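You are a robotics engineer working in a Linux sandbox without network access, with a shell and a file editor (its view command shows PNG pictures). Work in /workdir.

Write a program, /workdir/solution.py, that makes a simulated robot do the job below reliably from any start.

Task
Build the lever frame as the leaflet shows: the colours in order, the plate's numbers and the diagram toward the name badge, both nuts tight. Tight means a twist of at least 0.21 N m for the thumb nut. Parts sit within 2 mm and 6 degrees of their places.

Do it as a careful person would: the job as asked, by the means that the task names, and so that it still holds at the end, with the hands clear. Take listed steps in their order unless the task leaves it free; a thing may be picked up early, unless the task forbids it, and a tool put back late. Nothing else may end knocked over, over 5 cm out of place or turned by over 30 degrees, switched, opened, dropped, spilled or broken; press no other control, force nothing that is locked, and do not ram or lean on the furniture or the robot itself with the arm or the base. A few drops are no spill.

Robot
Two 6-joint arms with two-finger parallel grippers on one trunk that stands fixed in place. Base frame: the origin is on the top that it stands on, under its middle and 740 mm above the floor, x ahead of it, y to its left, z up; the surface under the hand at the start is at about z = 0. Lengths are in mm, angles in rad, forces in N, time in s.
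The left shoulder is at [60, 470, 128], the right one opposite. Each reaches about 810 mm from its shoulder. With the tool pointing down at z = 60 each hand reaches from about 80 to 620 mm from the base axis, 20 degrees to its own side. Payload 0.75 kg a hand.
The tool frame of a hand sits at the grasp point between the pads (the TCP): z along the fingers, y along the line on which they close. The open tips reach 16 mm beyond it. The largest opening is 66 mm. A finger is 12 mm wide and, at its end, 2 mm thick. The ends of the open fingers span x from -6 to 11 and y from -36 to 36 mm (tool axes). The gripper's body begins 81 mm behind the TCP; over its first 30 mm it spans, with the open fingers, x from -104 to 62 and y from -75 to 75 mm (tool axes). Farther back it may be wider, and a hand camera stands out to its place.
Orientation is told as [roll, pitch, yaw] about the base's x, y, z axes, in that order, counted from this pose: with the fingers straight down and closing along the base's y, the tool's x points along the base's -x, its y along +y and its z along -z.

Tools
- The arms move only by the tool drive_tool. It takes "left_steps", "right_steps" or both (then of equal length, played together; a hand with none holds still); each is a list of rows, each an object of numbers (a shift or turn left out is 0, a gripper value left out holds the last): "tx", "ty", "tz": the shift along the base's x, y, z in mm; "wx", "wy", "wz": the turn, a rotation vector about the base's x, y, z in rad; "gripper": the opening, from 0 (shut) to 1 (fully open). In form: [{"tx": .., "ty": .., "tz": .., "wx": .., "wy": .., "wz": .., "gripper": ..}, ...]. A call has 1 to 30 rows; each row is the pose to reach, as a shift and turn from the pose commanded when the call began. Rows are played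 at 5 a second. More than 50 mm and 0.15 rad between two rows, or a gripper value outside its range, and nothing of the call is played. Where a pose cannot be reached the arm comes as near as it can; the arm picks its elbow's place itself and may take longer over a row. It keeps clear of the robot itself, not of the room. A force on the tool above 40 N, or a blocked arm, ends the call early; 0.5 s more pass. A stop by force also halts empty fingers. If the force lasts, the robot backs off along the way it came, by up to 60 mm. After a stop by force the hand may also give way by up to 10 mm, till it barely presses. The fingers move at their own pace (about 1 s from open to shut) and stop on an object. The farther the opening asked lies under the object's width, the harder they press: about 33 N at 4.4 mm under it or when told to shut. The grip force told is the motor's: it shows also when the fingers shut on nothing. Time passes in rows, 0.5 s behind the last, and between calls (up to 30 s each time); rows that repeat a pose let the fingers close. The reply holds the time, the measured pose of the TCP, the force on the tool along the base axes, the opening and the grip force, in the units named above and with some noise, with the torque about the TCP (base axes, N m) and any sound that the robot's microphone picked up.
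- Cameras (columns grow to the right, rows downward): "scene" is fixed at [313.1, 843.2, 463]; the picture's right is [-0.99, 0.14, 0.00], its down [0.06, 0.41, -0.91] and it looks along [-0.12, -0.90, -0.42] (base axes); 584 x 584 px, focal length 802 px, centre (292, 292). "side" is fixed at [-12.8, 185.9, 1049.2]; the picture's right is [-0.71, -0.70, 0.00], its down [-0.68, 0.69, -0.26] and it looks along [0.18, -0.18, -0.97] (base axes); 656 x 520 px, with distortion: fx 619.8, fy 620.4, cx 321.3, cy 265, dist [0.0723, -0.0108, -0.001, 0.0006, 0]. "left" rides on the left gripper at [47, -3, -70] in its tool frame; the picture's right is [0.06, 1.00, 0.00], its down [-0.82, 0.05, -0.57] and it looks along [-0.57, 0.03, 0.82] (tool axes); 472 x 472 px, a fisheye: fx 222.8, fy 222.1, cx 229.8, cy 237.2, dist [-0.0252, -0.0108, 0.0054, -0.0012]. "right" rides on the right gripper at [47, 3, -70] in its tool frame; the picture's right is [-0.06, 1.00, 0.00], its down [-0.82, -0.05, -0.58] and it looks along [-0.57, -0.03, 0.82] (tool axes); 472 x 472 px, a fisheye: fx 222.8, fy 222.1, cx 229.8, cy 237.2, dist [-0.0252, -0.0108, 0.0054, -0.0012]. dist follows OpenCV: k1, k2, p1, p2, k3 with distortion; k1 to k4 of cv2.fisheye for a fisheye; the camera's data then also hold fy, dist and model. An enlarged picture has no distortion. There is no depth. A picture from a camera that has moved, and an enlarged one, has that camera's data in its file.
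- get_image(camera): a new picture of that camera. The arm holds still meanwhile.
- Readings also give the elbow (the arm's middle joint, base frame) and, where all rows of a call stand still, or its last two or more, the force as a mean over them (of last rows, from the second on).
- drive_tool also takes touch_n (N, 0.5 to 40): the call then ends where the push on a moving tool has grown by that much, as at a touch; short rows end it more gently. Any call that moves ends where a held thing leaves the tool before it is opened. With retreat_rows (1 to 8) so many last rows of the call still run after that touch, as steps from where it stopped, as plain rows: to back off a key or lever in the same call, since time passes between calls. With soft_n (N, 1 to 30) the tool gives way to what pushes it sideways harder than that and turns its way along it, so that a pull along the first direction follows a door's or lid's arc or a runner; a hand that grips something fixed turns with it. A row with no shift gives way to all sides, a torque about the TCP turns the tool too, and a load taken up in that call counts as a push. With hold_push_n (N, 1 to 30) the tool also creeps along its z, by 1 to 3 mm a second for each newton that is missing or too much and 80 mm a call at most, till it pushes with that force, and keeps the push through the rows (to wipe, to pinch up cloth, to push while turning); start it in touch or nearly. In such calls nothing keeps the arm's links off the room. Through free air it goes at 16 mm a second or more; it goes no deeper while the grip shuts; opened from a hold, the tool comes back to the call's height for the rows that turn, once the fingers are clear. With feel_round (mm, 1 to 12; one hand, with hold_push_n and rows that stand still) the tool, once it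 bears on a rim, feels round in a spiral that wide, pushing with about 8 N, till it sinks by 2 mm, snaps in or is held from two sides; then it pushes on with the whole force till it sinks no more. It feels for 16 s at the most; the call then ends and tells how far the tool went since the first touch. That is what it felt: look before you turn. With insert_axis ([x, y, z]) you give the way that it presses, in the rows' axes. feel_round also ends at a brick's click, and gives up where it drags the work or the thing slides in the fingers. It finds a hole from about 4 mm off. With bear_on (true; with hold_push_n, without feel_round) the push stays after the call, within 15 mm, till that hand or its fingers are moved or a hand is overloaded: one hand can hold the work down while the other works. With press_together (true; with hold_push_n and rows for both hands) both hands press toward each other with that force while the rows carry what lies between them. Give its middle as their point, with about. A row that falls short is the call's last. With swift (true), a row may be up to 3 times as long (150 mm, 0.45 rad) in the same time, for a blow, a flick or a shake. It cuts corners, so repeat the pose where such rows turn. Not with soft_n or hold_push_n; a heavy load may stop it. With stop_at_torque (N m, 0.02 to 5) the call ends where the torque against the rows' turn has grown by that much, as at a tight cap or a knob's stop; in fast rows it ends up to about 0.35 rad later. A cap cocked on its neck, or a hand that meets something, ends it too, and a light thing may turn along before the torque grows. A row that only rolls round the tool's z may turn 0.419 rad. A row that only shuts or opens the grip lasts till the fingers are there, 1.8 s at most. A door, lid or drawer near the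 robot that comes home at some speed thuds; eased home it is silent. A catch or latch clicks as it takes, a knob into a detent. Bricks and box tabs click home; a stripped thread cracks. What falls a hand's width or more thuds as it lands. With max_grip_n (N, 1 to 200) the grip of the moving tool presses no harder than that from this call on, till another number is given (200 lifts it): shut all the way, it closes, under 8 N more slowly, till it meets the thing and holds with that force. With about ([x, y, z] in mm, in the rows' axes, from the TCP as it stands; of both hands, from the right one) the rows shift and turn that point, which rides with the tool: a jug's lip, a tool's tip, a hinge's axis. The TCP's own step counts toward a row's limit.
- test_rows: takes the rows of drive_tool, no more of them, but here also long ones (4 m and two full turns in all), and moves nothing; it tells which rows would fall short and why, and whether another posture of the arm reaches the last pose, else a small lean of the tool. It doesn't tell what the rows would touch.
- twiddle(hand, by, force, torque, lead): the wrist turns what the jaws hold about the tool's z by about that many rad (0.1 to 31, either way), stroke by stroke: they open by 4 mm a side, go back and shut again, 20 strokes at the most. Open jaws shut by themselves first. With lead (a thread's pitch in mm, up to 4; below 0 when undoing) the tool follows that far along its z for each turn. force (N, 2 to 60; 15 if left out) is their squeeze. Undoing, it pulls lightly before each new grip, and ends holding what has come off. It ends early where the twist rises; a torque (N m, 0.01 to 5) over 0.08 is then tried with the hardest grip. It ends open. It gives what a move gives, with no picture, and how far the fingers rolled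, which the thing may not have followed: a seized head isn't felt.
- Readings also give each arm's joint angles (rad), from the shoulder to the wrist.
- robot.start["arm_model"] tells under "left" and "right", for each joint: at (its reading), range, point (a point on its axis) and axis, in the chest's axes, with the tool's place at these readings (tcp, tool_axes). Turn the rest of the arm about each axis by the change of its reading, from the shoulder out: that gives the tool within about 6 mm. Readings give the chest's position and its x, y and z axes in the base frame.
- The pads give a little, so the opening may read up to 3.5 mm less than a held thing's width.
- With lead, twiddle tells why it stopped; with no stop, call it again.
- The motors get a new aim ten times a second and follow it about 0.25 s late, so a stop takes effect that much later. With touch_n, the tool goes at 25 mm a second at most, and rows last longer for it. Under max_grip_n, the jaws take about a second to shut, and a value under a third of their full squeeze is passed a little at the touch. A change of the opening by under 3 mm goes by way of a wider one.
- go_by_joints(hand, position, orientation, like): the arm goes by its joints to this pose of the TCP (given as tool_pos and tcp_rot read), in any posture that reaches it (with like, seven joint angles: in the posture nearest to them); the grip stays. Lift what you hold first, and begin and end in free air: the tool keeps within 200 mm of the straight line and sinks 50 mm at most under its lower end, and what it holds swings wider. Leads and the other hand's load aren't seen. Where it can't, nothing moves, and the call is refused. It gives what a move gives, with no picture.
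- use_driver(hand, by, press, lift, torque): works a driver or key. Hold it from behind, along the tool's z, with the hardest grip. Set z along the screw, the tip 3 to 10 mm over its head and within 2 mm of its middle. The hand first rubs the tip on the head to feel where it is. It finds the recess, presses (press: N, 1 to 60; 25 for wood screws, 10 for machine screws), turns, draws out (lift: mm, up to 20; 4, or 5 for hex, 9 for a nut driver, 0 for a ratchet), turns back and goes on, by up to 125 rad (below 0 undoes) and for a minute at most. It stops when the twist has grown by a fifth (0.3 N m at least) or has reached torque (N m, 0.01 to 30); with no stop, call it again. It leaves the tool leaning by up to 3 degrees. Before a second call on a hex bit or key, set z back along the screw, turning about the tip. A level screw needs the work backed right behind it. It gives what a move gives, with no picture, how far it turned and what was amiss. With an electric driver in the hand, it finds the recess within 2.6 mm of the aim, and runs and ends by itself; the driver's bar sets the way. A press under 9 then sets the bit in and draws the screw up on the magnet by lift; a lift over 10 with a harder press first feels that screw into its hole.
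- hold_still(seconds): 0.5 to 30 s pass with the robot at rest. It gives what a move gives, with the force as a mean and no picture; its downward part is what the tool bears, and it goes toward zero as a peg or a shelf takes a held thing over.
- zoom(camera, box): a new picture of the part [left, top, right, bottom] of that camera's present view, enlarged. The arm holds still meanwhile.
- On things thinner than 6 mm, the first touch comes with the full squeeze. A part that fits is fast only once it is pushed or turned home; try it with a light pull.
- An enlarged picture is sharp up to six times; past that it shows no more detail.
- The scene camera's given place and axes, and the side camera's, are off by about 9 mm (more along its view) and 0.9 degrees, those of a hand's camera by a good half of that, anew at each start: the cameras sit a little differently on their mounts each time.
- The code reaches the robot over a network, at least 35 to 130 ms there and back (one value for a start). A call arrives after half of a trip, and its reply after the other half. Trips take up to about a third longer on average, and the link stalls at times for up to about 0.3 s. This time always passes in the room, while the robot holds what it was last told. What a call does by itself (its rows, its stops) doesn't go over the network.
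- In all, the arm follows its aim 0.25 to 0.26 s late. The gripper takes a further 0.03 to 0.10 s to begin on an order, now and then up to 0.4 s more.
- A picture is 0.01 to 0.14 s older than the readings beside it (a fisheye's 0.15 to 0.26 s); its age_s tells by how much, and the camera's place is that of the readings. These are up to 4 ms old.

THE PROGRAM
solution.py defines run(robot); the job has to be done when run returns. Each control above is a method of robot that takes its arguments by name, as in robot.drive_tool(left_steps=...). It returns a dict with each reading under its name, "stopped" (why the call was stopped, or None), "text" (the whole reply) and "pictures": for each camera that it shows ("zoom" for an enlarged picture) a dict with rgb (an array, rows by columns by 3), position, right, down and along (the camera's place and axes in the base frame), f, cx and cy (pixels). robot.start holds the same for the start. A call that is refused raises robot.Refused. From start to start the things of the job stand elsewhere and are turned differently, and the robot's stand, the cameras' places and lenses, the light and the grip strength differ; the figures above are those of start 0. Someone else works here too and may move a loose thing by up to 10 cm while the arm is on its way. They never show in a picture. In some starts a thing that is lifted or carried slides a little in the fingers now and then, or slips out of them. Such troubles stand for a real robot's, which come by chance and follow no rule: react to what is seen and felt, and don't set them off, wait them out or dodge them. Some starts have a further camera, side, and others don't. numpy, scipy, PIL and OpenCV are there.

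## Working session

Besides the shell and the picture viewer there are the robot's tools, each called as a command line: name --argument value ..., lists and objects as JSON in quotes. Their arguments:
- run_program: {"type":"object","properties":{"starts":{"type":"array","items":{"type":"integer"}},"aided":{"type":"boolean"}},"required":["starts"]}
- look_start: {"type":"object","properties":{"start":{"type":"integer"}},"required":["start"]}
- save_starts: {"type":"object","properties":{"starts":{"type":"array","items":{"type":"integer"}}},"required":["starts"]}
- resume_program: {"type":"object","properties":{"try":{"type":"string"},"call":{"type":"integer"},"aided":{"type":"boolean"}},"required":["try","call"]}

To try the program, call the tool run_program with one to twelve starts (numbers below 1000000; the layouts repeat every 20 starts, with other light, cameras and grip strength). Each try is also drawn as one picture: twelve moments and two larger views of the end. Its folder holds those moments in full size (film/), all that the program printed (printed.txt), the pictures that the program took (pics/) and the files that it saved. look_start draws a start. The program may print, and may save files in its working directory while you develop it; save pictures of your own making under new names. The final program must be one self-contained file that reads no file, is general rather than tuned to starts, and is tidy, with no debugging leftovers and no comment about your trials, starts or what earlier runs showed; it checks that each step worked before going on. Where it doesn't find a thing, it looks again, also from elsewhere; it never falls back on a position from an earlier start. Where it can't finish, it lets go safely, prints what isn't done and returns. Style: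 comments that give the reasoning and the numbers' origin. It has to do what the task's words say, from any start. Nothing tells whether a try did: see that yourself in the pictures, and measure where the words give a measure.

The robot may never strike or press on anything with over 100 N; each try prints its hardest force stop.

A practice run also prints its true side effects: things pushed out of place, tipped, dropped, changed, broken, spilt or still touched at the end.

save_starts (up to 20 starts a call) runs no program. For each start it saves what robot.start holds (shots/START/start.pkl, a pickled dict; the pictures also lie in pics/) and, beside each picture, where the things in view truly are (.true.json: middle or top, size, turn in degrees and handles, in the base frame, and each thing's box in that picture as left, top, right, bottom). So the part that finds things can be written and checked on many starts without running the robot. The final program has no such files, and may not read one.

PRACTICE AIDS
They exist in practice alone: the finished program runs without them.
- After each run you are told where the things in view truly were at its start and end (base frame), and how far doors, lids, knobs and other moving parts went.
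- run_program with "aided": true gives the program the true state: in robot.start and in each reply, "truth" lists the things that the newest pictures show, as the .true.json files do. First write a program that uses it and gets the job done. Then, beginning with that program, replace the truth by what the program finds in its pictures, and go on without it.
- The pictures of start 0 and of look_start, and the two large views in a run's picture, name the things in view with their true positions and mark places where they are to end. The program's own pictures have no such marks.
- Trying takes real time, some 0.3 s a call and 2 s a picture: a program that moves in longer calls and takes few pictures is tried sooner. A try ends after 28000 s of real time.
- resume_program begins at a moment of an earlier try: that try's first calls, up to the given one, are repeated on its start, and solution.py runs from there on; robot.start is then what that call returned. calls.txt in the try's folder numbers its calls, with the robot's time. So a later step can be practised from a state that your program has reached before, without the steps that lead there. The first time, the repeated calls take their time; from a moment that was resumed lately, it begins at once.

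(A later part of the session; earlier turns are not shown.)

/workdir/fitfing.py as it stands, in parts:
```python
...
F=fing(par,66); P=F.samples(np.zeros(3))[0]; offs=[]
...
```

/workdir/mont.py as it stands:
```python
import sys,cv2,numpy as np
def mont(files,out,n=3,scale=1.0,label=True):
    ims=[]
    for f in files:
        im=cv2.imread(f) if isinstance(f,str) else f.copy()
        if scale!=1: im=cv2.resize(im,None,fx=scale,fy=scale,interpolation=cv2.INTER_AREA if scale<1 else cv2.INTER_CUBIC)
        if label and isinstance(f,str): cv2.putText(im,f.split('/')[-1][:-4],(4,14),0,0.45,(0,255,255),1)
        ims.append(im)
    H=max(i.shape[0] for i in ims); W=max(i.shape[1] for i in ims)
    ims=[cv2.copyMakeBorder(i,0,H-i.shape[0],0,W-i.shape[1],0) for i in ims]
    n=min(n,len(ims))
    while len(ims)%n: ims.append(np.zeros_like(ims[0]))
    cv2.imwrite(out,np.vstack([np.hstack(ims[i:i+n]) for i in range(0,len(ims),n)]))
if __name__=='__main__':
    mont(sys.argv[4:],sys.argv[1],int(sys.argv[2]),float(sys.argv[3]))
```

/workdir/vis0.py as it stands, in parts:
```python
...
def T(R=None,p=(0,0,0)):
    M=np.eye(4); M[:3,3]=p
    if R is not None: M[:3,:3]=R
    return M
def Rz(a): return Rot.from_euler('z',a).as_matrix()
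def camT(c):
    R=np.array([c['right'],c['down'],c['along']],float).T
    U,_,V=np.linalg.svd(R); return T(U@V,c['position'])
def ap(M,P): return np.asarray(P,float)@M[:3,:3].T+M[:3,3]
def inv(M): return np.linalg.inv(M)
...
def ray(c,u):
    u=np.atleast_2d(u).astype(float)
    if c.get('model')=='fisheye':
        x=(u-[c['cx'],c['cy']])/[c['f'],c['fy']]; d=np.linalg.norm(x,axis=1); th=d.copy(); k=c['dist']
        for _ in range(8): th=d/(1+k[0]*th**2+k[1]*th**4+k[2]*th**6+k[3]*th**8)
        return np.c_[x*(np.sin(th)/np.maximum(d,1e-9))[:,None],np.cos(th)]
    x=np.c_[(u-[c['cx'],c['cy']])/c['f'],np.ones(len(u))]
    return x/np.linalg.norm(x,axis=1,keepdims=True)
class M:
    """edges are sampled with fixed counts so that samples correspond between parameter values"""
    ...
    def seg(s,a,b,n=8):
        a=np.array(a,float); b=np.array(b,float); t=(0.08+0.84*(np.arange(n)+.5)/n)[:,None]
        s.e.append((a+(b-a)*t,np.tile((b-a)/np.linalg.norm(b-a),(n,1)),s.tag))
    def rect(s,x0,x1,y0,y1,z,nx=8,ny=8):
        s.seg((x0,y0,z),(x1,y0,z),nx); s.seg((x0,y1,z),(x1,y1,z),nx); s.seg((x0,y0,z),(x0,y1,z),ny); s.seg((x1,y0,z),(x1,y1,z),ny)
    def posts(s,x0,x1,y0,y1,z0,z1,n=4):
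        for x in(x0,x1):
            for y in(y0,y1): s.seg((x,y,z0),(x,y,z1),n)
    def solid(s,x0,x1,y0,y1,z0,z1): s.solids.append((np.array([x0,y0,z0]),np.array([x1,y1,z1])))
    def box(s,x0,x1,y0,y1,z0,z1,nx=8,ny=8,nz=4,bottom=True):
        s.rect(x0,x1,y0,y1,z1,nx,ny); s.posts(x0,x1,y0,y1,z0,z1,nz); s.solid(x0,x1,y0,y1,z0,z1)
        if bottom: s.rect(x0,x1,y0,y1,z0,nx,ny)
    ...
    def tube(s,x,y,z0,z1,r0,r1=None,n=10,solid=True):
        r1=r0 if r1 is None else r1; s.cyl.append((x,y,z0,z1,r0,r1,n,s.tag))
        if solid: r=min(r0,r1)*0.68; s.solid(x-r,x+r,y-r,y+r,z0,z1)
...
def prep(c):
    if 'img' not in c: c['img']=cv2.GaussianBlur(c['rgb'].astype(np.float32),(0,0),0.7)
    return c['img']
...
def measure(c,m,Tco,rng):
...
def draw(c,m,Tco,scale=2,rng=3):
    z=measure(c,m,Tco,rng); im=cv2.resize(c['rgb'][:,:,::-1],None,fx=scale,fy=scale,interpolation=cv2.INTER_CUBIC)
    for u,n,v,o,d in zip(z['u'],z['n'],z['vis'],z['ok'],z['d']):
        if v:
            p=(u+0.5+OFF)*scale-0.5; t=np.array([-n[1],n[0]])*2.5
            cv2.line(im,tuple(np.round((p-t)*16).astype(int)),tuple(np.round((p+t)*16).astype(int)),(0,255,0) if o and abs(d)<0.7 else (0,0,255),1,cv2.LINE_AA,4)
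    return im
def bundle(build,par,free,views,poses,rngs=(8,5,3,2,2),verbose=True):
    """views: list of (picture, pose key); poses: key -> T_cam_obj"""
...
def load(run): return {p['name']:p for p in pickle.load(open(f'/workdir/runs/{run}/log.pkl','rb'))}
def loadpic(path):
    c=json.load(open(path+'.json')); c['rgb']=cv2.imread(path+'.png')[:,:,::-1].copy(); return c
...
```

View /workdir/v/a.png

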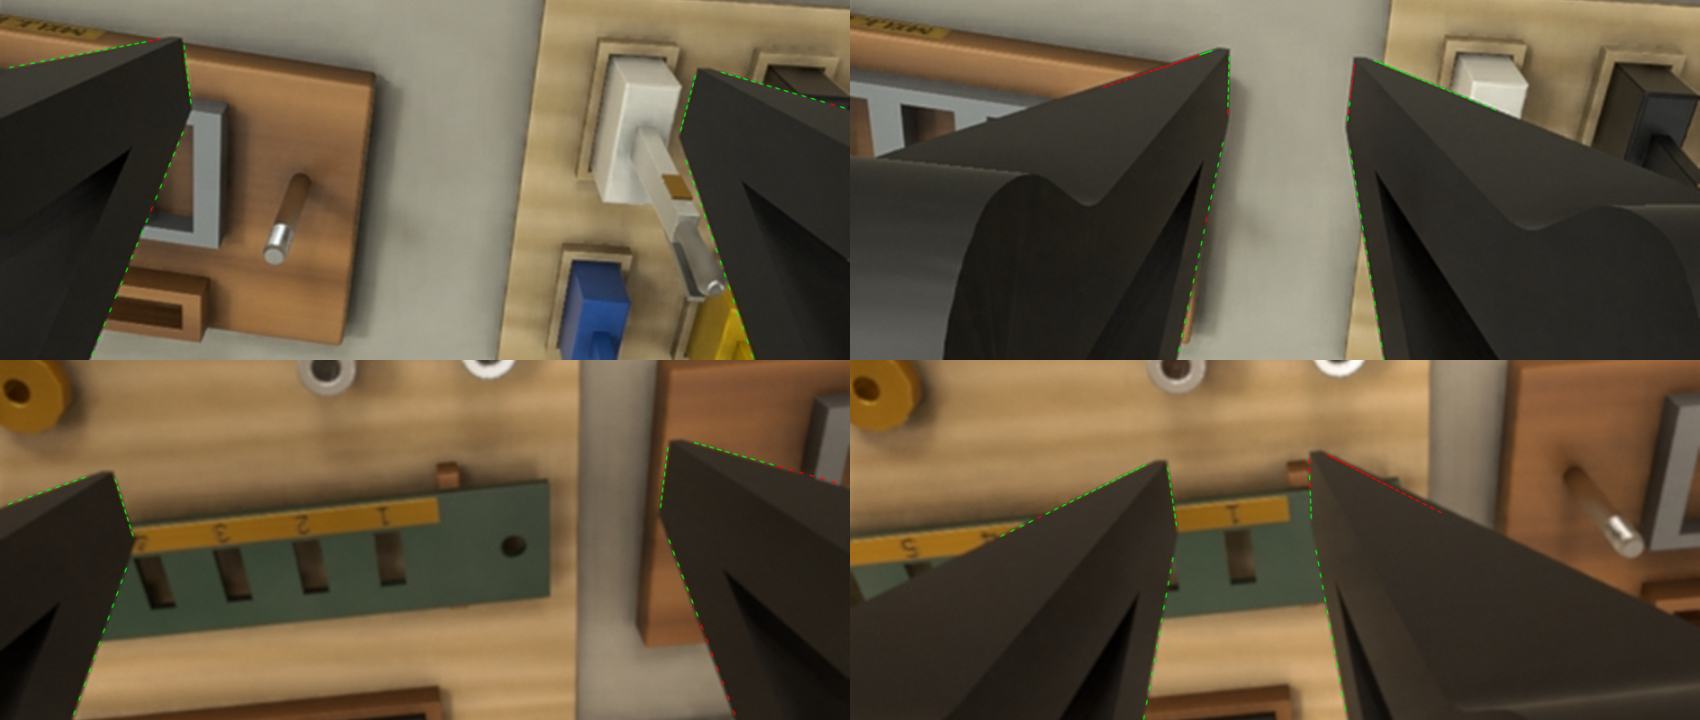

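```bash
cd /workdir; cat > fitlever.py <<'EOF'
from vis0 import *
from mont import mont
np.set_printoptions(precision=2,suppress=True,linewidth=170)
par=dict(bx=9,by=22,bz=34,tx=3.3,b0=-6,b1=6,t0=-4.3,t1=4.3,tz=92,r0=2.7,r1=3.9,hz=116,px=14.5,py=27.5,pz=7,qx=10.5,qy=23.5,cx=2,c0=5,c1=8,cz0=78,cz1=110,cw=2.5,nz0=71,nz1=85,nx=2.6,ny=-6)
def lever(m,p,x,y,z=6.):
    globals().update({'_'+k:v for k,v in p.items()})
    m.box(x-_bx,x+_bx,y-_by,y+_by,z,z+_bz,5,10,6,False)
    for s in(-1,1):
        m.seg((x+s*_tx,y+_b0,z+_bz),(x+s*_tx,y+_t0,z+_tz),12); m.seg((x+s*_tx,y+_b1,z+_bz),(x+s*_tx,y+_t1,z+_tz),12)
        m.seg((x+s*_cx,y+_c0+_cw,z+_cz0),(x+s*_cx,y+_c1+_cw,z+_cz1),6); m.seg((x+s*_cx,y+_c0,z+_cz0),(x+s*_cx,y+_c1,z+_cz1),6)
    m.rect(x-_tx,x+_tx,y+_t0,y+_t1,z+_tz,2,3); m.rect(x-_tx,x+_tx,y+_b0,y+_b1,z+_bz,2,3)
    m.rect(x-_cx,x+_cx,y+_c1,y+_c1+_cw,z+_cz1,2,1)
    for k in range(6):
        a=(k+1)/6; m.solid(x-_tx,x+_tx,y+_b0+(_t0-_b0)*a,y+_b1+(_t1-_b1)*a,z+_bz+(_tz-_bz)*k/6-1,z+_bz+(_tz-_bz)*a)
        m.solid(x-_cx,x+_cx,y+_c0+(_c1-_c0)*a,y+_c0+_cw+(_c1-_c0)*(a-1/6),z+_cz0+(_cz1-_cz0)*k/6-.3,z+_cz0+(_cz1-_cz0)*a)
    m.tube(x,y,z+_tz,z+_hz,_r0,_r1,8)
    m.box(x-_nx,x+_nx,y+_ny,y-4,z+_nz0,z+_nz1,2,1,4)
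def board(p):
    m=M(); m.box(-90,90,-85,85,0,6,12,12,1)
    for x in(-56,0,56):
        for y in(-43,43):
            lever(m,p,x,y); m.rect(x-_px,x+_px,y-_py,y+_py,6+_pz,5,8); m.rect(x-_qx,x+_qx,y-_qy,y+_qy,6+_pz,5,8); m.posts(x-_px,x+_px,y-_py,y+_py,6,6+_pz,2); m.rect(x-_px,x+_px,y-_py,y+_py,6,3,5)
            m.solid(x-_px,x-_qx,y-_py,y+_py,5,6+_pz);m.solid(x+_qx,x+_px,y-_py,y+_py,5,6+_pz);m.solid(x-_px,x+_px,y-_py,y-_qy,5,6+_pz);m.solid(x-_px,x+_px,y+_qy,y+_py,5,6+_pz)
    return m
def shiftsearch(c,m,Q,R=60):
    z=measure(c,m,Q,2); g=prep(c); gx,gy=cv2.Sobel(g,5,1,0),cv2.Sobel(g,5,0,1); u,n=z['u'][z['vis']],z['n'][z['vis']]; best=(0,0,0); H,W=g.shape[:2]
    for dx in range(-R,R,2):
        for dy in range(-R,R,2):
            U=(u+[dx,dy]).round().astype(int).clip(0,[W-1,H-1]); s=np.minimum(np.linalg.norm(gx[U[:,1],U[:,0]]*n[:,:1]+gy[U[:,1],U[:,0]]*n[:,1:],axis=1),80).sum()
            if s>best[0]: best=(s,dx,dy)
    a=ray(c,[[W/2,H/2]])[0]; b=ray(c,[[W/2+best[1],H/2+best[2]]])[0]
    return T(Rot.from_rotvec(np.cross(a,b)).as_matrix())@Q
if __name__=='__main__':
    A=load('004_start15'); views=[]; poses={}
    T15=T(Rz(np.radians(-90)),(280,330,0))
    for k,c,TB in[('a',loadpic('runs/002_start13/pics/008_zoom'),T(Rz(np.radians(-86)),(271,333,0))),('b',A['scene_red'],T15),('c',A['side_red'],T15),('d',A['scene_brown'],T15)]:
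        poses[k]=shiftsearch(c,board(par),inv(camT(c))@TB,110); views.append((c,k))
    _,poses=bundle(board,par,[],views,poses,(8,6),False)
    par,poses=bundle(board,par,[k for k in par if k!='hz'],views,poses,(8,6,4,3,2))
    mont([draw(c,board(par),poses[k],1)for c,k in views[:3]],'v/a.png',3)
EOF
time python3 fitlever.py
```

```text
n 2492 med 0.391 {'bx': 8.75, 'by': 21.92, 'bz': 33.12, 'tx': 2.89, 'b0': -7.51, 'b1': 4.56, 't0': -4.89, 't1': 4.09, 'tz': 91.14, 'r0': 2.53, 'r1': 3.54, 'px': 13.98, 'py': 26.89, 'pz': 6.63, 'qx': 10.29, 'qy': 23.21, 'cx': 1.95, 'c0': -47.54, 'c1': 8.2, 'cz0': 179.07, 'cz1': 109.9, 'cw': 2.09, 'nz0': 69.19, 'nz1': 83.25, 'nx': 2.74, 'ny': -6.55}
real	0m42.544s
user	0m47.009s
sys	0m0.208s
```

View /workdir/v/a.png

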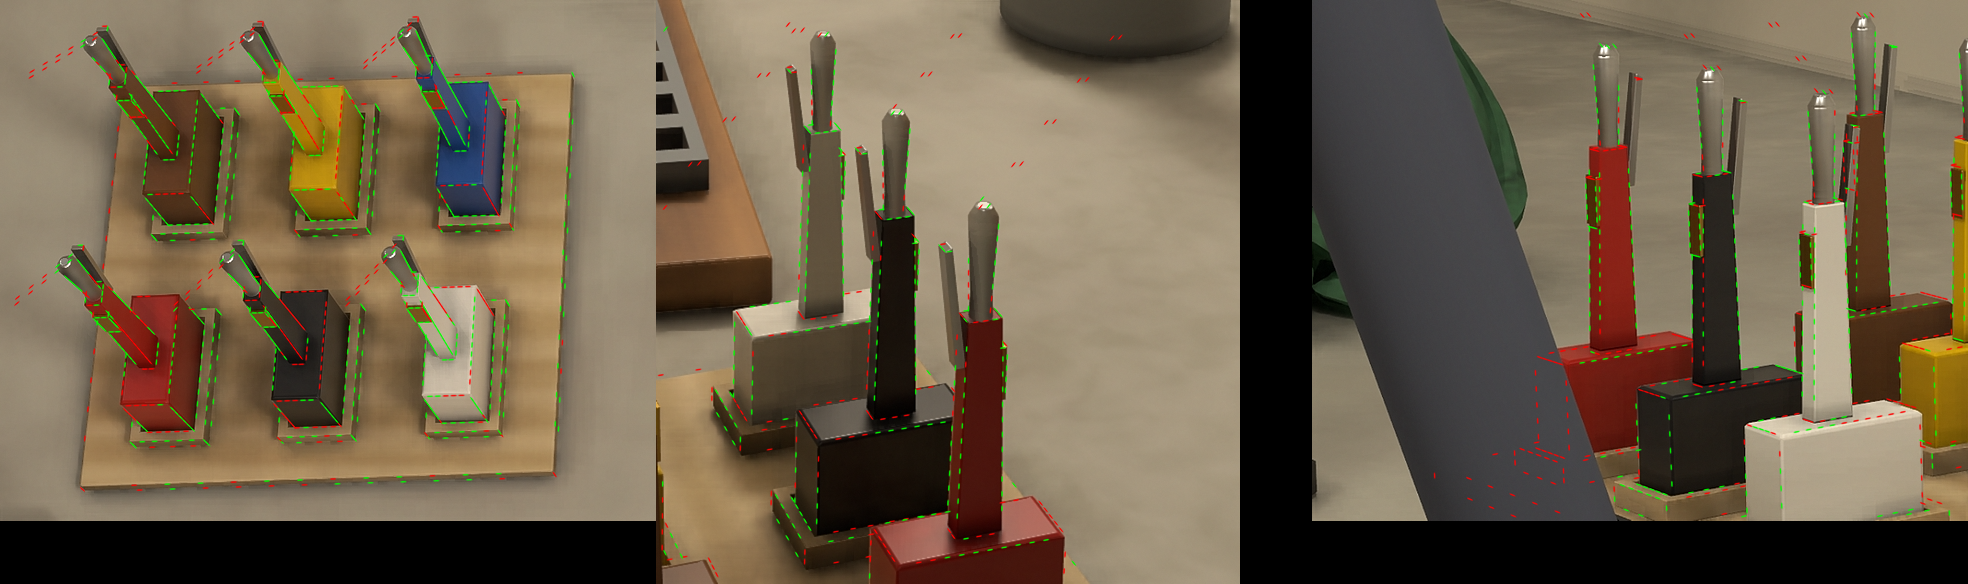

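```bash
mkdir -p /workdir/src; cd /workdir
cat > src/p1_geom.py <<'EOF'
import cv2
import numpy as np

# ----------------------------------------------------------------------------------------------
# Poses (4 x 4 matrices, mm)
# ----------------------------------------------------------------------------------------------


def unit(v):
    return v / np.linalg.norm(v, axis=-1, keepdims=True)


def pose(shift=(0, 0, 0), turn=(0, 0, 0)):
    """A turn (rotation vector) followed by a shift."""
    m = np.eye(4)
    m[:3, :3] = cv2.Rodrigues(np.array(turn, float))[0]
    m[:3, 3] = shift
    return m


def standing(x, y, z, yaw=0.0):
    return pose((x, y, z), (0, 0, yaw))


def inverse(m):
    out = np.eye(4)
    out[:3, :3] = m[:3, :3].T
    out[:3, 3] = -m[:3, :3].T @ m[:3, 3]
    return out


def apply(m, points):
    return np.asarray(points, float) @ m[:3, :3].T + m[:3, 3]


def turn_of(m):
    r = m[:3, :3]
    axis = np.array([r[2, 1] - r[1, 2], r[0, 2] - r[2, 0], r[1, 0] - r[0, 1]]) / 2
    sine, cosine = np.linalg.norm(axis), (np.trace(r) - 1) / 2
    if cosine < -0.99:
        return cv2.Rodrigues(np.ascontiguousarray(r))[0].ravel()
    return axis * np.arctan2(sine, cosine) / sine if sine > 1e-12 else axis


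def difference(a, b):
    """The shift and the turn, in outer axes, that lead from pose b to pose a."""
    return np.r_[a[:3, 3] - b[:3, 3], turn_of(a @ inverse(b))]


def moved(m, step):
    """The inverse of difference: pose m shifted, and turned about its own origin."""
    out = pose(turn=step[3:]) @ m
    out[:3, 3] = m[:3, 3] + step[:3]
    return out


def raised(m, height):
    return pose((0, 0, height)) @ m


def yaw_of(m):
    return np.arctan2(m[1, 0], m[0, 0])


def tilt_of(m):
    return np.arccos(np.clip(m[2, 2], -1, 1))


def wrap(angle, period=2 * np.pi):
    return (angle + period / 2) % period - period / 2


def from_axes(x, y, z, origin):
    u, _, v = np.linalg.svd(np.array([x, y, z], float).T)
    m = pose(origin)
    m[:3, :3] = u @ v
    return m


# ----------------------------------------------------------------------------------------------
# Shapes: the edges that a camera sees of a thing, and the solids that hide what lies behind it
# ----------------------------------------------------------------------------------------------

class Shape:
    def __init__(self, spacing):
        self.spacing = spacing                 # mm between two samples on an edge
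        self.points = np.zeros((0, 3))
        self.tangents = np.zeros((0, 3))
        self.tubes = []                        # round bodies, whose outline depends on the view
        self.solids = np.zeros((0, 6, 4))      # six planes each; inside, n . p + d < 0

    def add(self, points, tangents):
        self.points = np.vstack([self.points, points])
        self.tangents = np.vstack([self.tangents, tangents])

    def edge(self, a, b, sparse=1):
        a, b = np.array(a, float), np.array(b, float)
        length = np.linalg.norm(b - a)
        n = max(1, round(length / self.spacing / sparse))
        end = min(0.2, 1.0 / length)           # corners are blurred, so samples keep off them
        t = end + (1 - 2 * end) * (np.arange(n) + 0.5) / n
        self.add(a + t[:, None] * (b - a), np.tile((b - a) / length, (n, 1)))

    def rectangle(self, x, y, z, sparse=1):
        for i in (0, 1):
            self.edge((x[0], y[i], z), (x[1], y[i], z), sparse)
            self.edge((x[i], y[0], z), (x[i], y[1], z), sparse)

    def posts(self, x, y, z):
        for a in x:
            for b in y:
                self.edge((a, b, z[0]), (a, b, z[1]))

    def solid(self, x, y, z, x_top=None, y_top=None):
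        """A box, or a tapering one if its far end spans x_top and y_top."""
        planes = [(0, 0, -1, z[0]), (0, 0, 1, -z[1])]
        for axis, low, high in ((0, x, x_top or x), (1, y, y_top or y)):
            for i, sign in ((0, -1), (1, 1)):
                slope = (high[i] - low[i]) / (z[1] - z[0])
                plane = np.array([0, 0, -slope, slope * z[0] - low[i]])
                plane[axis] = 1
                planes.append(sign * plane / np.hypot(1, slope))
        self.solids = np.concatenate([self.solids, [planes]])

    def box(self, x, y, z, foot=True, sparse=1):
        self.rectangle(x, y, z[1], sparse)
        self.posts(x, y, z)
        if foot:
            self.rectangle(x, y, z[0], sparse)
        self.solid(x, y, z)

    def ring(self, x, y, z, radius):
        n = max(12, round(2 * np.pi * radius / self.spacing))
        a = np.arange(n) * 2 * np.pi / n
        out = np.c_[np.cos(a), np.sin(a), 0 * a]
        self.add([x, y, z] + radius * out, np.c_[-out[:, 1], out[:, 0], 0 * a])

    def round_solid(self, x, y, z, radius):
        """Squares with their corners on the circle stand in for a cylinder."""
        for a in np.arange(4) * np.pi / 8:
            square = Shape(1)
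            side = (-0.707 * radius, 0.707 * radius)
            square.solid(side, side, z)
            self.solids = np.concatenate([self.solids, square.solids_at(standing(x, y, 0, a))])

    def tube(self, x, y, z, radius):
        self.tubes.append((x, y, z, radius))

    def solids_at(self, place):
        return self.solids @ inverse(place)

    def samples(self, eye):
        """Points on the edges and the edges' directions, for an eye at this place."""
        points, tangents = [self.points], [self.tangents]
        for x, y, z, radius in self.tubes:
            away = max(np.hypot(eye[0] - x, eye[1] - y), 1e-6)
            if away < 1.3 * radius:
                away = np.nan                  # seen end-on, a tube has no sides
            n = max(2, round((z[1] - z[0]) / self.spacing))
            heights = z[0] + (z[1] - z[0]) * (np.arange(n) + 0.5) / n
            for sign in (-1, 1):
                a = np.arctan2(eye[1] - y, eye[0] - x) + sign * np.arccos(radius / away)
                spot = np.tile([x + radius * np.cos(a), y + radius * np.sin(a)], (n, 1))
                points.append(np.c_[spot, heights])
                tangents.append(np.tile([0.0, 0.0, 1.0], (n, 1)))
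        return np.vstack(points), np.vstack(tangents)


def hidden(eye, points, solids):
    """Which points lie behind a solid. Solids shrink by 0.15 mm so as not to hide their own edges."""
    if not len(solids):
        return np.zeros(len(points), bool)
    start = (solids[..., :3] @ eye + solids[..., 3] + 0.15)[..., None]
    rate = solids[..., :3] @ (points - eye).T
    t = -start / np.where(np.abs(rate) < 1e-9, 1e-9, rate)
    enters = np.where(rate < 0, t, 0).max(1)
    leaves = np.where(rate >= 0, t, 1).min(1)
    return (enters < leaves).any(0)


def span(half, middle=0.0):
    return (middle - half, middle + half)


# The kit, measured in enlarged pictures. Every part has its origin under its middle, x along the
# row of levers (from number 1 to number 6), y away from the name badge and z up.
SLAB_TOP, GRID_TOP, GROOVE_TOP, STUD_TOP = 18.0, 30.0, 32.0, 72.0
ROW_Y, GROOVE_Y, STUD_X = -18.0, 44.0, 122.0
SOCKET_X = [30.0 * (i - 2.5) for i in range(6)]
BLOCK_TOP, STEM_TOP, LEVER_TOP = 34.0, 92.0, 121.0
PILLAR_TOP, PLATE_TOP, NUT_TOP, DIAGRAM_TOP = 34.0, 4.0, 14.0, 108.0
BOARD_TOP, PLATE_REST = 6.0, 18.0


def base_shape():
    s = Shape(5)
    # The slab's edges are rounded, which takes 0.6 mm off its outline.
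    s.box(span(144.3), span(59.4), (0, SLAB_TOP - 0.6), foot=False, sparse=2)
    x, y, inner, z = span(94), span(28, ROW_Y), span(22.3, ROW_Y), (SLAB_TOP - 1, GRID_TOP)
    s.rectangle(x, y, GRID_TOP)
    s.rectangle(x, y, SLAB_TOP, sparse=2)
    s.solid(x, (y[0], inner[0]), z)
    s.solid(x, (inner[1], y[1]), z)
    bars = [x[0]]
    for middle in SOCKET_X:
        s.rectangle(span(9.33, middle), inner, GRID_TOP)
        bars += span(9.33, middle)
    for bar in zip(bars[::2], bars[1::2] + [x[1]]):
        s.solid(bar, y, z)
    x, y, z = span(87.9), span(12, GROOVE_Y), (SLAB_TOP - 1, GROOVE_TOP)
    inner_x, inner_y = span(80.4), span(6.4, GROOVE_Y)
    s.rectangle(x, y, GROOVE_TOP, sparse=1.5)
    s.rectangle(inner_x, inner_y, GROOVE_TOP)
    s.solid(x, (y[0], inner_y[0]), z)
    s.solid(x, (inner_y[1], y[1]), z)
    s.solid((x[0], inner_x[0]), y, z)
    s.solid((inner_x[1], x[1]), y, z)
    for x in (-STUD_X, STUD_X):
        s.tube(x, ROW_Y, (SLAB_TOP + 6, STUD_TOP - 2), 3.95)
        s.round_solid(x, ROW_Y, (SLAB_TOP, STUD_TOP), 3.95)
    return s


def lever_shape():
    s = Shape(2.5)
    s.box(span(8.8), span(21.8), (0, BLOCK_TOP - 0.2))
    low, high, z = (-7.3, 4.7), (-4.8, 4.2), (BLOCK_TOP, STEM_TOP)
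    for x in span(2.95):
        for i in (0, 1):
            s.edge((x, low[i], z[0]), (x, high[i], z[1]), sparse=2)
    s.solid(span(2.95), low, z, y_top=high)
    s.tube(0, 0, (STEM_TOP + 6, LEVER_TOP - 6), 3.2)
    s.solid(span(2.3), (-2.3, 10), (STEM_TOP, LEVER_TOP - 5))
    return s


def pillar_shape():
    s = Shape(1.5)
    s.ring(0, 0, PILLAR_TOP - 0.2, 8.85)
    s.ring(0, 0, PILLAR_TOP, 4.6)
    s.ring(0, 0, 0.2, 8.85)
    s.tube(0, 0, (2, PILLAR_TOP - 2), 9.0)
    s.round_solid(0, 0, (0, PILLAR_TOP - 0.2), 8.85)
    return s


def plate_shape():
    s = Shape(4)
    s.box(span(135.9), span(24.9), (0, PLATE_TOP), sparse=2)
    for x in SOCKET_X:
        s.rectangle(span(5.2, x), span(12.1), PLATE_TOP)
    for x in (-STUD_X, STUD_X):
        s.ring(x, 0, PLATE_TOP, 4.7)
    s.rectangle(span(95), (-24, -14.2), PLATE_TOP + 0.5, sparse=2)      # the strip of numbers
    return s


def nut_shape():
    s = Shape(2)
    s.ring(0, 0, NUT_TOP, 14.7)                # twelve flats, 29 mm across; 30 over the corners
    s.ring(0, 0, NUT_TOP, 4.5)
    s.ring(0, 0, 4, 14.7)
    s.round_solid(0, 0, (4, NUT_TOP), 14.7)
    return s


def diagram_shape():
    s = Shape(5)
    s.box(span(80), span(6), (0, DIAGRAM_TOP))
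    return s


def fingers_shape(gap):
    """In tool axes. The tips are 10 mm wide, lie 0.4 to 10.6 mm toward the camera and meet first."""
    s = Shape(1.2)
    for sign in (-1, 1):
        def y(out):
            return sign * (gap / 2 + out)
        s.edge((10.6, y(0), 16), (0.4, y(0), 16))
        s.edge((10.6, y(1.2), 16), (17.3, y(11.5), -14), sparse=1.3)
        s.edge((0.4, y(0), 16), (-13.9, y(3.9), -24), sparse=1.8)
        # The solids are a little larger than the fingers, whose blurred rim misleads as well.
        s.solid((-20, 23), sorted((y(4), y(22))), (-34, 17), (-0.2, 11.2), sorted((y(-0.6), y(1.8))))
        s.solid((-30, 29), sorted((y(4), y(34))), (-90, -30))
    s.solid((-40, 30), span(80), (-120, -80))
    return s


BASE, LEVER, PILLAR = base_shape(), lever_shape(), pillar_shape()
PLATE, NUT, DIAGRAM = plate_shape(), nut_shape(), diagram_shape()
NOTHING = np.zeros((0, 6, 4))

EOF
cat > src/p2_vision.py <<'EOF'

# ----------------------------------------------------------------------------------------------
# Seeing: a shape is laid over a picture and moved till its edges lie on the picture's edges
# ----------------------------------------------------------------------------------------------

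DIRECTIONS = 8          # edges are sorted by their direction, in steps of 22.5 degrees
FAINTEST_EDGE = 5.0     # grey levels per pixel; the cameras' grain stays under it once smoothed


def lens_pixels(lens, points):
    """Array coordinates of points given in camera axes."""
    centre = np.array([lens["cx"], lens["cy"]]) - PIXEL_MIDDLE
    if lens.get("model") != "fisheye":
        return points[..., :2] / np.maximum(points[..., 2:], 1e-3) * lens["f"] + centre
    out = np.linalg.norm(points[..., :2], axis=-1, keepdims=True)
    angle = np.arctan2(out, points[..., 2:])
    bent = angle * (1 + sum(k * angle ** (2 * i + 2) for i, k in enumerate(lens["dist"])))
    return points[..., :2] * bent / np.maximum(out, 1e-9) * [lens["f"], lens["fy"]] + centre


PIXEL_MIDDLE = 0.0


class View:
    """One picture, the camera's pose, and the solids (the fingers) that are in its way."""

    def __init__(self, picture, camera, blockers=NOTHING):
        self.lens, self.camera, self.blockers = picture, camera, blockers
        self.image = cv2.GaussianBlur(picture["rgb"].astype(np.float32), (0, 0), 0.7)
        self.size = np.array(self.image.shape[1::-1])
        self.distances = None

    def pixels(self, points):
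        return lens_pixels(self.lens, apply(inverse(self.camera), points))

    def shows(self, points, pixels):
        inside = ((pixels > 4) & (pixels < self.size - 5)).all(-1)
        if self.lens.get("model") == "fisheye":
            inside &= np.linalg.norm(pixels - self.size / 2, axis=-1) < self.size[0] / 2 - 10
        return inside & ((points - self.camera[:3, 3]) @ self.camera[:3, 2] > 5)

    def colours(self, pixels):
        where = pixels.astype(np.float32).reshape(-1, *pixels.shape[-2:])
        found = cv2.remap(self.image, where, None, cv2.INTER_CUBIC, borderMode=cv2.BORDER_REPLICATE)
        return found.reshape(*pixels.shape[:-1], 3)

    def edge_distance(self, pixels, normals):
        """How far each pixel lies from the nearest edge that runs the same way."""
        if self.distances is None:
            gx = cv2.Sobel(self.image, cv2.CV_32F, 1, 0)
            gy = cv2.Sobel(self.image, cv2.CV_32F, 0, 1)
            channel = (gx ** 2 + gy ** 2).argmax(2)[..., None]
            gx, gy = (np.take_along_axis(g, channel, 2)[..., 0] for g in (gx, gy))
            edges = cv2.Canny(gx.astype(np.int16), gy.astype(np.int16), 5 * FAINTEST_EDGE,
                              8 * FAINTEST_EDGE, L2gradient=True) > 0
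            angle, step = np.arctan2(gy, gx), np.pi / DIRECTIONS
            self.distances = np.array([cv2.distanceTransform(
                np.uint8(~(edges & (np.abs(wrap(angle - i * step, np.pi)) < 0.9 * step))),
                cv2.DIST_L2, 3) for i in range(DIRECTIONS)])
        sort = np.round(np.arctan2(normals[:, 1], normals[:, 0]) / np.pi * DIRECTIONS).astype(int)
        at = np.clip(pixels + 0.5, 0, self.size - 1).astype(int)
        return self.distances[sort % DIRECTIONS, at[..., 1], at[..., 0]]

    def edge_offsets(self, pixels, normals, reach):
        """For each pixel, the signed way along its normal to the likeliest edge (NaN: none)."""
        way = np.arange(-reach - 1, reach + 1.01, 0.5)
        line = pixels[:, None] + way[:, None] * normals[:, None]
        side = 1.5 * normals[:, None, ::-1] * [1, -1]
        profile = (self.colours(line - side) + self.colours(line) + self.colours(line + side)) / 3
        slope = np.linalg.norm(profile[:, 2:] - profile[:, :-2], axis=2)
        before, here, after, way = slope[:, :-2], slope[:, 1:-1], slope[:, 2:], way[2:-2]
        peak = (here >= before) & (here > after) & (here > FAINTEST_EDGE)
        worth = np.where(peak, np.sqrt(here) * np.exp(-(way / reach) ** 2), 0)
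        best = np.arange(len(pixels)), worth.argmax(1)
        bend = np.minimum(before[best] - 2 * here[best] + after[best], -1e-6)
        offsets = way[best[1]] + 0.25 * (before[best] - after[best]) / bend
        return np.where(worth[best] > 0, offsets, np.nan)


class Outline:
    """The visible edge samples of a shape in one view, and how they move with the shape."""

    def __init__(self, view, shape, place, blockers, pivot=(0, 0, 0), chosen=None):
        points, tangents = shape.samples(apply(inverse(place), view.camera[:3, 3]))
        if chosen is None:
            chosen = np.flatnonzero(np.isfinite(points[:, 0]))
            world = apply(place, points[chosen])
            shown = view.shows(world, view.pixels(world))
            solids = np.concatenate([shape.solids_at(place), blockers, view.blockers])
            chosen = chosen[shown][~hidden(view.camera[:3, 3], world[shown], solids)]
        self.chosen = chosen = chosen[np.isfinite(points[chosen, 0])]
        points, tangents = points[chosen], tangents[chosen]
        nudged = points + 0.1 * np.vstack([np.zeros(3), np.eye(3)])[:, None]
        pixels = view.pixels(apply(place, nudged))
        self.pixels = pixels[0]
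        shift = np.moveaxis(pixels[1:] - pixels[0], 0, 2) / 0.1        # pixels per mm, n x 2 x 3
        self.motion = np.concatenate([shift, np.cross((points - pivot)[:, None], shift)], 2)
        along = np.einsum("nij,nj->ni", shift, tangents)
        length = np.maximum(np.linalg.norm(along, axis=1), 1e-9)
        self.normals = along[:, ::-1] * [1, -1] / length[:, None]
        # An edge seen end-on piles its samples on a few pixels; they count for that much less.
        self.weights = np.minimum(length / np.linalg.norm(shift, axis=(1, 2)) * 1.41, 1) ** 2

    def misfit(self, view, steps, cap, most=120):
        """Mean distance from the picture's edges (0 to 1) after each of these steps."""
        some = slice(None, None, len(self.pixels) // most + 1)
        pixels = self.pixels[some] + np.einsum("nij,kj->kni", self.motion[some], steps, optimize=True)
        far = np.minimum(view.edge_distance(pixels, self.normals[some]), cap) / cap
        return far @ self.weights[some] / self.weights[some].sum()


class Fit:
    def __init__(self, place, support=0.0, count=0.0, information=None):
        self.pose = place
        self.support = support          # share of the visible outline that lies on edges
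        self.count = count              # samples that do
        self.information = information  # inverse covariance of shift and turn, in the part's axes


def stepped(place, step, pivot):
    """place, shifted along its own axes and turned about its own point pivot."""
    return place @ pose(np.add(pivot, step[:3]), step[3:]) @ pose(np.negative(pivot))


def refine(views, shape, guess, spread, blockers, pivot, step, reaches):
    """Gauss-Newton on the edges' offsets, looking less and less far for each sample's edge."""
    chosen = [None] * len(views)
    for k, reach in enumerate(reaches):
        place = stepped(guess, step, pivot)
        outlines = [Outline(view, shape, place, blockers, pivot, None if k % 3 == 0 else seen)
                    for view, seen in zip(views, chosen)]
        chosen = [outline.chosen for outline in outlines]
        used = [(v, o) for v, o in zip(views, outlines) if len(o.pixels)]
        if sum(o.weights.sum() for o in outlines) < 8:
            return Fit(guess), step
        offsets = np.concatenate([v.edge_offsets(o.pixels, o.normals, reach) for v, o in used])
        rates = np.vstack([np.einsum("ni,nij->nj", o.normals, o.motion) for _, o in used])
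        shares = np.concatenate([o.weights for _, o in used])
        found = np.isfinite(offsets)
        offsets = np.where(found, offsets, 0)
        # Neighbouring samples err alike, so all of them together count as 40, each good to 0.4 px.
        trust = min(1, 40 / shares.sum()) / max(0.4, reach / 5) ** 2
        change = np.zeros(6)
        for _ in range(4):
            left = offsets - rates @ change
            weights = trust * shares * found / (1 + (left / (0.25 * reach)) ** 2)
            information = rates.T * weights @ rates
            change = np.linalg.solve(information + np.diag(spread ** -2),
                                     rates.T @ (weights * offsets) - step / spread ** 2)
        step = step + change
    count = shares @ (found * np.exp(-((offsets - rates @ change) / 1.2) ** 2))
    return Fit(stepped(guess, step, pivot), count / shares.sum(), count, information), step


def fit(views, shape, guess, spread, blockers=NOTHING, pivot=(0, 0, 0), starts=4):
    """The shape's pose near guess. spread: how far off guess may be (mm and rad, its own axes)."""
    spread = np.array(spread, float)
    outlines = [(v, Outline(v, shape, guess, blockers, pivot)) for v in views]
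    outlines = [(v, o) for v, o in outlines if o.weights.sum() >= 4]
    if not outlines:
        return Fit(guess)
    motion = np.concatenate([o.motion for _, o in outlines])
    apart = np.einsum("nij,nik->jk", motion, motion) / len(motion)    # mean square pixels a step

    def misfit(steps, cap):
        unlikely = 0.004 * ((steps / spread) ** 2).sum(1)
        return np.mean([o.misfit(v, steps, cap) for v, o in outlines], 0) + unlikely

    # Parallel edges make for many false fits: try poses at random, and follow the best few.
    chance = np.random.default_rng(0)
    steps = np.vstack([np.zeros(6), chance.normal(size=(1500, 6)) * spread * 1.2])
    cap = np.clip(np.sqrt(np.diag(apart) @ spread ** 2) / 2, 3, 8)
    for scale in (0.35, 0.15):
        best = steps[np.argsort(misfit(steps, cap))[:30]]
        steps = np.vstack([best, np.repeat(best, 25, 0) + chance.normal(size=(750, 6)) * spread * scale])
        cap = max(3, cap * 0.7)
    steps, fits = steps[np.argsort(misfit(steps, cap))[:300]], []
    while len(steps) and len(fits) < starts:
        found, step = refine(views, shape, guess, spread, blockers, pivot, steps[0],
                             (5, 4, 3, 2.5, 2, 2))
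        fits.append((found.support - 0.002 * ((step / spread) ** 2).sum(), found))
        for tried in (steps[0], step):
            steps = steps[np.einsum("kj,jl,kl->k", steps - tried, apart, steps - tried) > 2.0 ** 2]
    return max(fits, key=lambda pair: pair[0])[1]


def search(view, shape, rests, middle, half, yaws, blockers=NOTHING, most=8):
    """Likely poses of the shape anywhere in a rectangle of the table, best first.

    rests: its poses on the spot (how it lies, how high) before it is turned by one of yaws."""
    tile = 50.0                                # over this width a shape's look hardly changes
    scale = np.linalg.norm(view.camera[:3, 3] - [*middle, 0]) / view.lens["f"]      # mm a pixel
    line = np.arange(-tile / 2, tile / 2, max(2.0 * scale, 1.2))
    grid = np.array([(x, y, 0) for x in line for y in line])
    counts = np.ceil(np.array(half) * 2 / tile).astype(int)
    spots = [middle + (np.array(index) - (counts - 1) / 2) * tile for index in np.ndindex(*counts)]
    found = []
    for spot in spots:
        for yaw in yaws:
            for rest in rests:
                place = standing(*spot, 0, yaw) @ rest
                outline = Outline(view, shape, place, blockers)
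                if outline.weights.sum() < 0.15 * len(shape.points):
                    continue
                misfit = outline.misfit(view, np.c_[grid @ place[:3, :3], 0 * grid], 4, most=90)
                found.append((misfit.min(), pose(grid[misfit.argmin()]) @ place))
    poses = []
    for _, place in sorted(found, key=lambda pair: pair[0]):
        gaps = [difference(place, other) for other in poses]
        if all(np.linalg.norm(d[:3]) > 8 or np.linalg.norm(d[3:]) > 0.3 for d in gaps):
            poses.append(place)
            if len(poses) == most:
                break
    return poses

EOF
cat > dev.py <<'EOF'
import sys,pickle,json,time
import numpy as np, cv2
for f in ('p1_geom','p2_vision'): exec(open(f'/workdir/src/{f}.py').read())
from mont import mont
np.set_printoptions(precision=2,suppress=True,linewidth=170)
def camof(c): return from_axes(c['right'],c['down'],c['along'],c['position'])
def overlay(view,items,scale=1,im=None,crop=None):
    if im is None: im=cv2.resize(view.lens['rgb'][:,:,::-1],None,fx=scale,fy=scale,interpolation=cv2.INTER_CUBIC)
    for shape,place,bl in items:
        o=Outline(view,shape,place,bl)
        if not len(o.pixels): continue
        d=view.edge_offsets(o.pixels,o.normals,2)
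        for u,n,e,w in zip(o.pixels,o.normals,d,o.weights):
            if w<0.05: continue
            p=(u+0.5)*scale-0.5; t=np.array([-n[1],n[0]])*1.2*scale**.5
            cv2.line(im,tuple(np.round((p-t)*16).astype(int)),tuple(np.round((p+t)*16).astype(int)),(0,255,0) if abs(e)<0.7 else (0,0,255),1,cv2.LINE_AA,4)
    return im
def truth(s):
    import os; th={}
    for c in ['scene','side','left','right']:
        p=f'/workdir/shots/{s}/pics/000_{c}.true.json'
        if os.path.exists(p):
            for t in json.load(open(p))['things']: th[t['name']]=t
    return th
EOF
cat > t1.py <<'EOF'
from dev import *
ims=[]
for s in range(20):
    st=pickle.load(open(f'shots/{s}/start.pkl','rb')); tb=truth(s)['lever frame base']
    for h in('left','right'):
        c=st['pictures'][h]; t0=time.time()
        X=from_axes([.06,1,0] if h=='left' else [-.06,1,0],[-.82,.05 if h=='left' else -.05,-.57],[-.57,.03 if h=='left' else -.03,.82],[48.5,-3 if h=='left' else 3,-69.5])
        v=View(c,X); F=fingers_shape(66); F.solids=NOTHING
        f=fit([v],F,np.eye(4),[5,4,7,.008,.008,.008],pivot=X[:3,3]); t1=time.time()
        M=inverse(f.pose)@X; tool=camof(c)@inverse(X)
        v=View(c,tool@M,fingers_shape(66).solids_at(tool))
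        cand=search(v,BASE,[standing(0,0,z) for z in(-12,12)],np.array([280,40]),(75,100),np.radians(np.arange(-120,-59,5)),most=6); t2=time.time()
        fs=[fit([v],BASE,p,[6,6,12,.06,.06,.03],starts=2) for p in cand]; b=max(fs,key=lambda f:f.count); t3=time.time()
        print(s,h,'fing',round(f.support,2),M[:3,3],'base',[int(f.count) for f in fs],round(b.support,2),b.pose[:3,3]-[*tb['centre'][:2],0],np.degrees([tilt_of(b.pose),yaw_of(b.pose)-np.radians(tb['yaw'])]),np.array([t1-t0,t2-t1,t3-t2]))
        ims.append(overlay(v,[(BASE,b.pose,NOTHING)])[:220])
mont(ims,'v/a.png',5,0.8)
EOF
python3 t1.py
```

```text
0 left fing 0.96 [ 52.87   0.4  -75.32] base [270, 141, 270, 182, 143, 269] 0.92 [ 2.92 -7.28  6.08] [1.73 4.08] [0.18 0.88 0.26]
0 right fing 0.97 [ 45.2    3.6  -61.76] base [356, 262, 212, 163, 356, 120] 0.97 [  9.33  -7.43 -11.63] [4.03 3.05] [0.1  0.97 0.29]
1 left fing 0.97 [ 41.98   1.67 -60.38] base [401, 400, 312, 312, 298, 321] 0.94 [16.94  1.41 -4.99] [2.05 0.68] [0.1  0.97 0.32]
1 right fing 0.88 [ 51.01   3.93 -73.85] base [327, 327, 225, 265, 328, 233] 0.96 [5.29 8.38 3.34] [ 1.54 -2.38] [0.1  1.   0.33]
2 left fing 0.98 [ 49.14  -6.49 -71.6 ] base [421, 338, 421, 338, 320, 293] 0.95 [ 12.    11.97 -10.01] [ 2.31 -2.13] [0.1  1.01 0.34]
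2 right fing 0.92 [ 44.54   0.36 -67.25] base [306, 233, 184, 136, 305, 170] 0.95 [  5.33 -13.28 -15.55] [5.29 3.98] [0.11 0.97 0.33]
3 left fing 0.93 [ 47.51  -2.87 -70.9 ] base [394, 409, 274, 332, 319, 261] 0.96 [-11.08  14.84   2.03] [ 2.03 -0.86] [0.1  0.99 0.32]
3 right fing 0.93 [ 44.7   -1.16 -69.17] base [344, 212, 253, 343, 344, 344] 0.95 [ -9.66 -16.92  -3.67] [2.49 1.67] [0.12 0.95 0.32]
4 left fing 0.95 [ 48.63   0.31 -70.84] base [410, 410, 321, 410, 335, 277] 0.95 [ 1.91 -3.2  -1.54] [ 0.55 -0.13] [0.1  1.04 0.32]
4 right fing 0.92 [ 48.54   2.42 -75.39] base [328, 193, 328, 201, 254, 328] 0.98 [ 0.8  11.95 11.4 ] [ 3.43 -4.08] [0.11 1.78 0.41]
5 left fing 0.99 [ 48.64   0.31 -63.9 ] base [287, 206, 150, 148, 287, 259] 0.93 [-9.8  -4.71  7.41] [4.01 1.21] [0.11 0.86 0.33]
5 right fing 0.93 [ 50.25   3.66 -77.31] base [359, 245, 358, 359, 359, 359] 0.95 [ 0.03 -6.01 -5.42] [1.38 0.65] [0.11 0.91 0.33]
6 left fing 0.97 [ 42.04  -2.78 -59.06] base [399, 310, 397, 300, 202, 307] 0.94 [-0.27 24.47 -7.3 ] [ 3.66 -0.35] [0.25 1.71 0.42]
6 right fing 0.98 [ 53.27  -1.36 -82.53] base [412, 321, 412, 410, 410, 270] 0.96 [ 7.68 -1.62 -8.11] [ 0.8  -1.12] [0.12 1.21 0.44]
7 left fing 0.98 [ 51.76  -2.07 -68.14] base [371, 371, 281, 243, 227, 228] 0.95 [ 8.4  -3.92 -2.6 ] [1.45 1.89] [0.12 1.12 0.62]
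7 right fing 0.93 [ 42.04   2.01 -69.9 ] base [327, 204, 326, 327, 242, 327] 0.97 [  6.5  -14.28 -12.25] [3.83 2.19] [0.15 1.05 0.37]
8 left fing 0.92 [ 54.79   0.03 -81.68] base [399, 399, 269, 400, 312, 399] 0.96 [ -5.91 -10.73   8.3 ] [2.97 3.46] [0.11 1.16 0.33]
8 right fing 0.97 [ 49.4   -4.82 -76.25] base [384, 251, 296, 384, 261, 384] 0.92 [4.54 0.16 0.27] [ 1.05 -3.16] [0.11 1.16 0.39]
9 left fing 0.98 [ 48.56   2.15 -70.05] base [384, 295, 250, 383, 271, 294] 0.96 [21.92  7.46 -7.92] [4.8 3. ] [0.23 1.99 0.45]
9 right fing 0.98 [ 45.62   2.19 -62.88] base [393, 320, 296, 393, 246, 297] 0.96 [-7.75 15.22  9.6 ] [3.04 1.24] [0.13 2.07 0.41]
10 left fing 0.96 [ 47.44  -0.19 -66.  ] base [410, 394, 321, 411, 261, 260] 0.94 [ -0.71 -10.85   2.31] [1.96 0.2 ] [0.23 2.7  0.78]
10 right fing 0.98 [ 53.28   3.45 -65.73] base [374, 239, 250, 282, 375, 250] 0.96 [14.18 20.95 14.1 ] [ 3.1  -5.86] [0.23 2.29 0.41]
11 left fing 0.99 [ 51.22   1.95 -70.89] base [331, 194, 195, 245, 195, 247] 0.94 [-15.91   8.56   1.42] [ 2.64 -3.94] [0.22 1.75 0.31]
11 right fing 0.9 [ 43.43   0.76 -66.12] base [272, 156, 272, 271, 195, 155] 0.91 [26.02  4.87 -7.09] [ 2.03 -4.66] [0.1  0.85 0.42]
12 left fing 0.97 [ 52.03  -0.92 -71.1 ] base [413, 413, 289, 318, 277, 319] 0.96 [-12.1   14.61   1.69] [ 3.23 -2.  ] [0.22 2.12 0.93]
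12 right fing 0.97 [ 49.28   6.07 -75.11] base [210, 347, 347, 207, 275, 245] 0.93 [ 1.07 -6.27  1.18] [ 2.14 -2.82] [0.25 2.53 0.64]
13 left fing 0.98 [ 48.57  -3.96 -80.03] base [405, 405, 405, 269, 285, 307] 0.94 [ 14.65  12.44 -10.03] [ 3.49 -2.56] [0.17 2.54 0.39]
13 right fing 0.95 [ 50.49   7.05 -69.58] base [287, 205, 286, 154, 255, 107] 0.92 [ -0.62 -14.68 -15.6 ] [2.91 1.65] [0.11 0.95 0.33]
14 left fing 0.97 [ 46.08  -5.52 -71.58] base [414, 321, 300, 320, 415, 334] 0.97 [ 7.64  7.74 -6.24] [ 2.23 -0.45] [0.19 2.16 0.7 ]
14 right fing 0.93 [ 55.16  -3.18 -64.22] base [328, 199, 259, 327, 241, 196] 0.94 [ 3.94 -4.71 -8.28] [2.   1.09] [0.24 1.78 0.37]
15 left fing 0.96 [ 52.73  -5.86 -65.92] base [315, 261, 389, 267, 399, 266] 0.94 [-6.05 -0.9   2.1 ] [1.02 0.54] [0.11 1.19 0.49]
15 right fing 0.86 [ 43.21   1.45 -65.39] base [302, 302, 259, 160, 214, 223] 0.93 [-9.84  9.01 12.69] [ 3.5  -0.87] [0.23 2.08 0.38]
16 left fing 0.95 [ 57.57  -6.27 -78.95] base [387, 319, 264, 294, 296, 296] 0.92 [12.08  5.79 -9.44] [1.97 1.32] [0.1  1.06 0.53]
16 right fing 0.88 [ 45.25   1.94 -74.7 ] base [310, 228, 237, 310, 180, 310] 0.98 [-1.81 10.89 12.  ] [ 3.08 -1.58] [0.17 1.94 0.51]
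17 left fing 0.99 [ 53.33  -5.49 -77.08] base [377, 289, 314, 377, 378, 235] 0.93 [ 2.11 11.73 -6.12] [ 2.29 -1.88] [0.11 1.18 0.37]
17 right fing 0.99 [ 54.56   2.13 -79.09] base [368, 277, 368, 241, 367, 298] 0.95 [ 4.32 -4.05 -6.05] [1.14 0.4 ] [0.11 1.13 0.38]
18 left fing 0.95 [ 37.37  -4.13 -62.93] base [400, 329, 399, 313, 399, 330] 0.92 [19.17 19.38 -8.32] [5.19 0.87] [0.12 1.19 0.4 ]
18 right fing 0.94 [ 53.14   1.04 -70.88] base [387, 386, 298, 258, 298, 383] 0.95 [ 8.28  5.24 -0.01] [ 1.02 -1.6 ] [0.11 1.19 0.39]
19 left fing 0.94 [ 48.73  -1.76 -67.68] base [372, 283, 372, 371, 231, 231] 0.97 [-12.43 -22.26  12.37] [ 4.46 -0.56] [0.12 1.17 0.37]
19 right fing 0.86 [ 50.19   1.91 -75.24] base [312, 225, 312, 164, 307, 225] 0.95 [ 20.39 -20.76  -8.54] [ 4.85 -0.6 ] [0.12 1.15 0.35]
```

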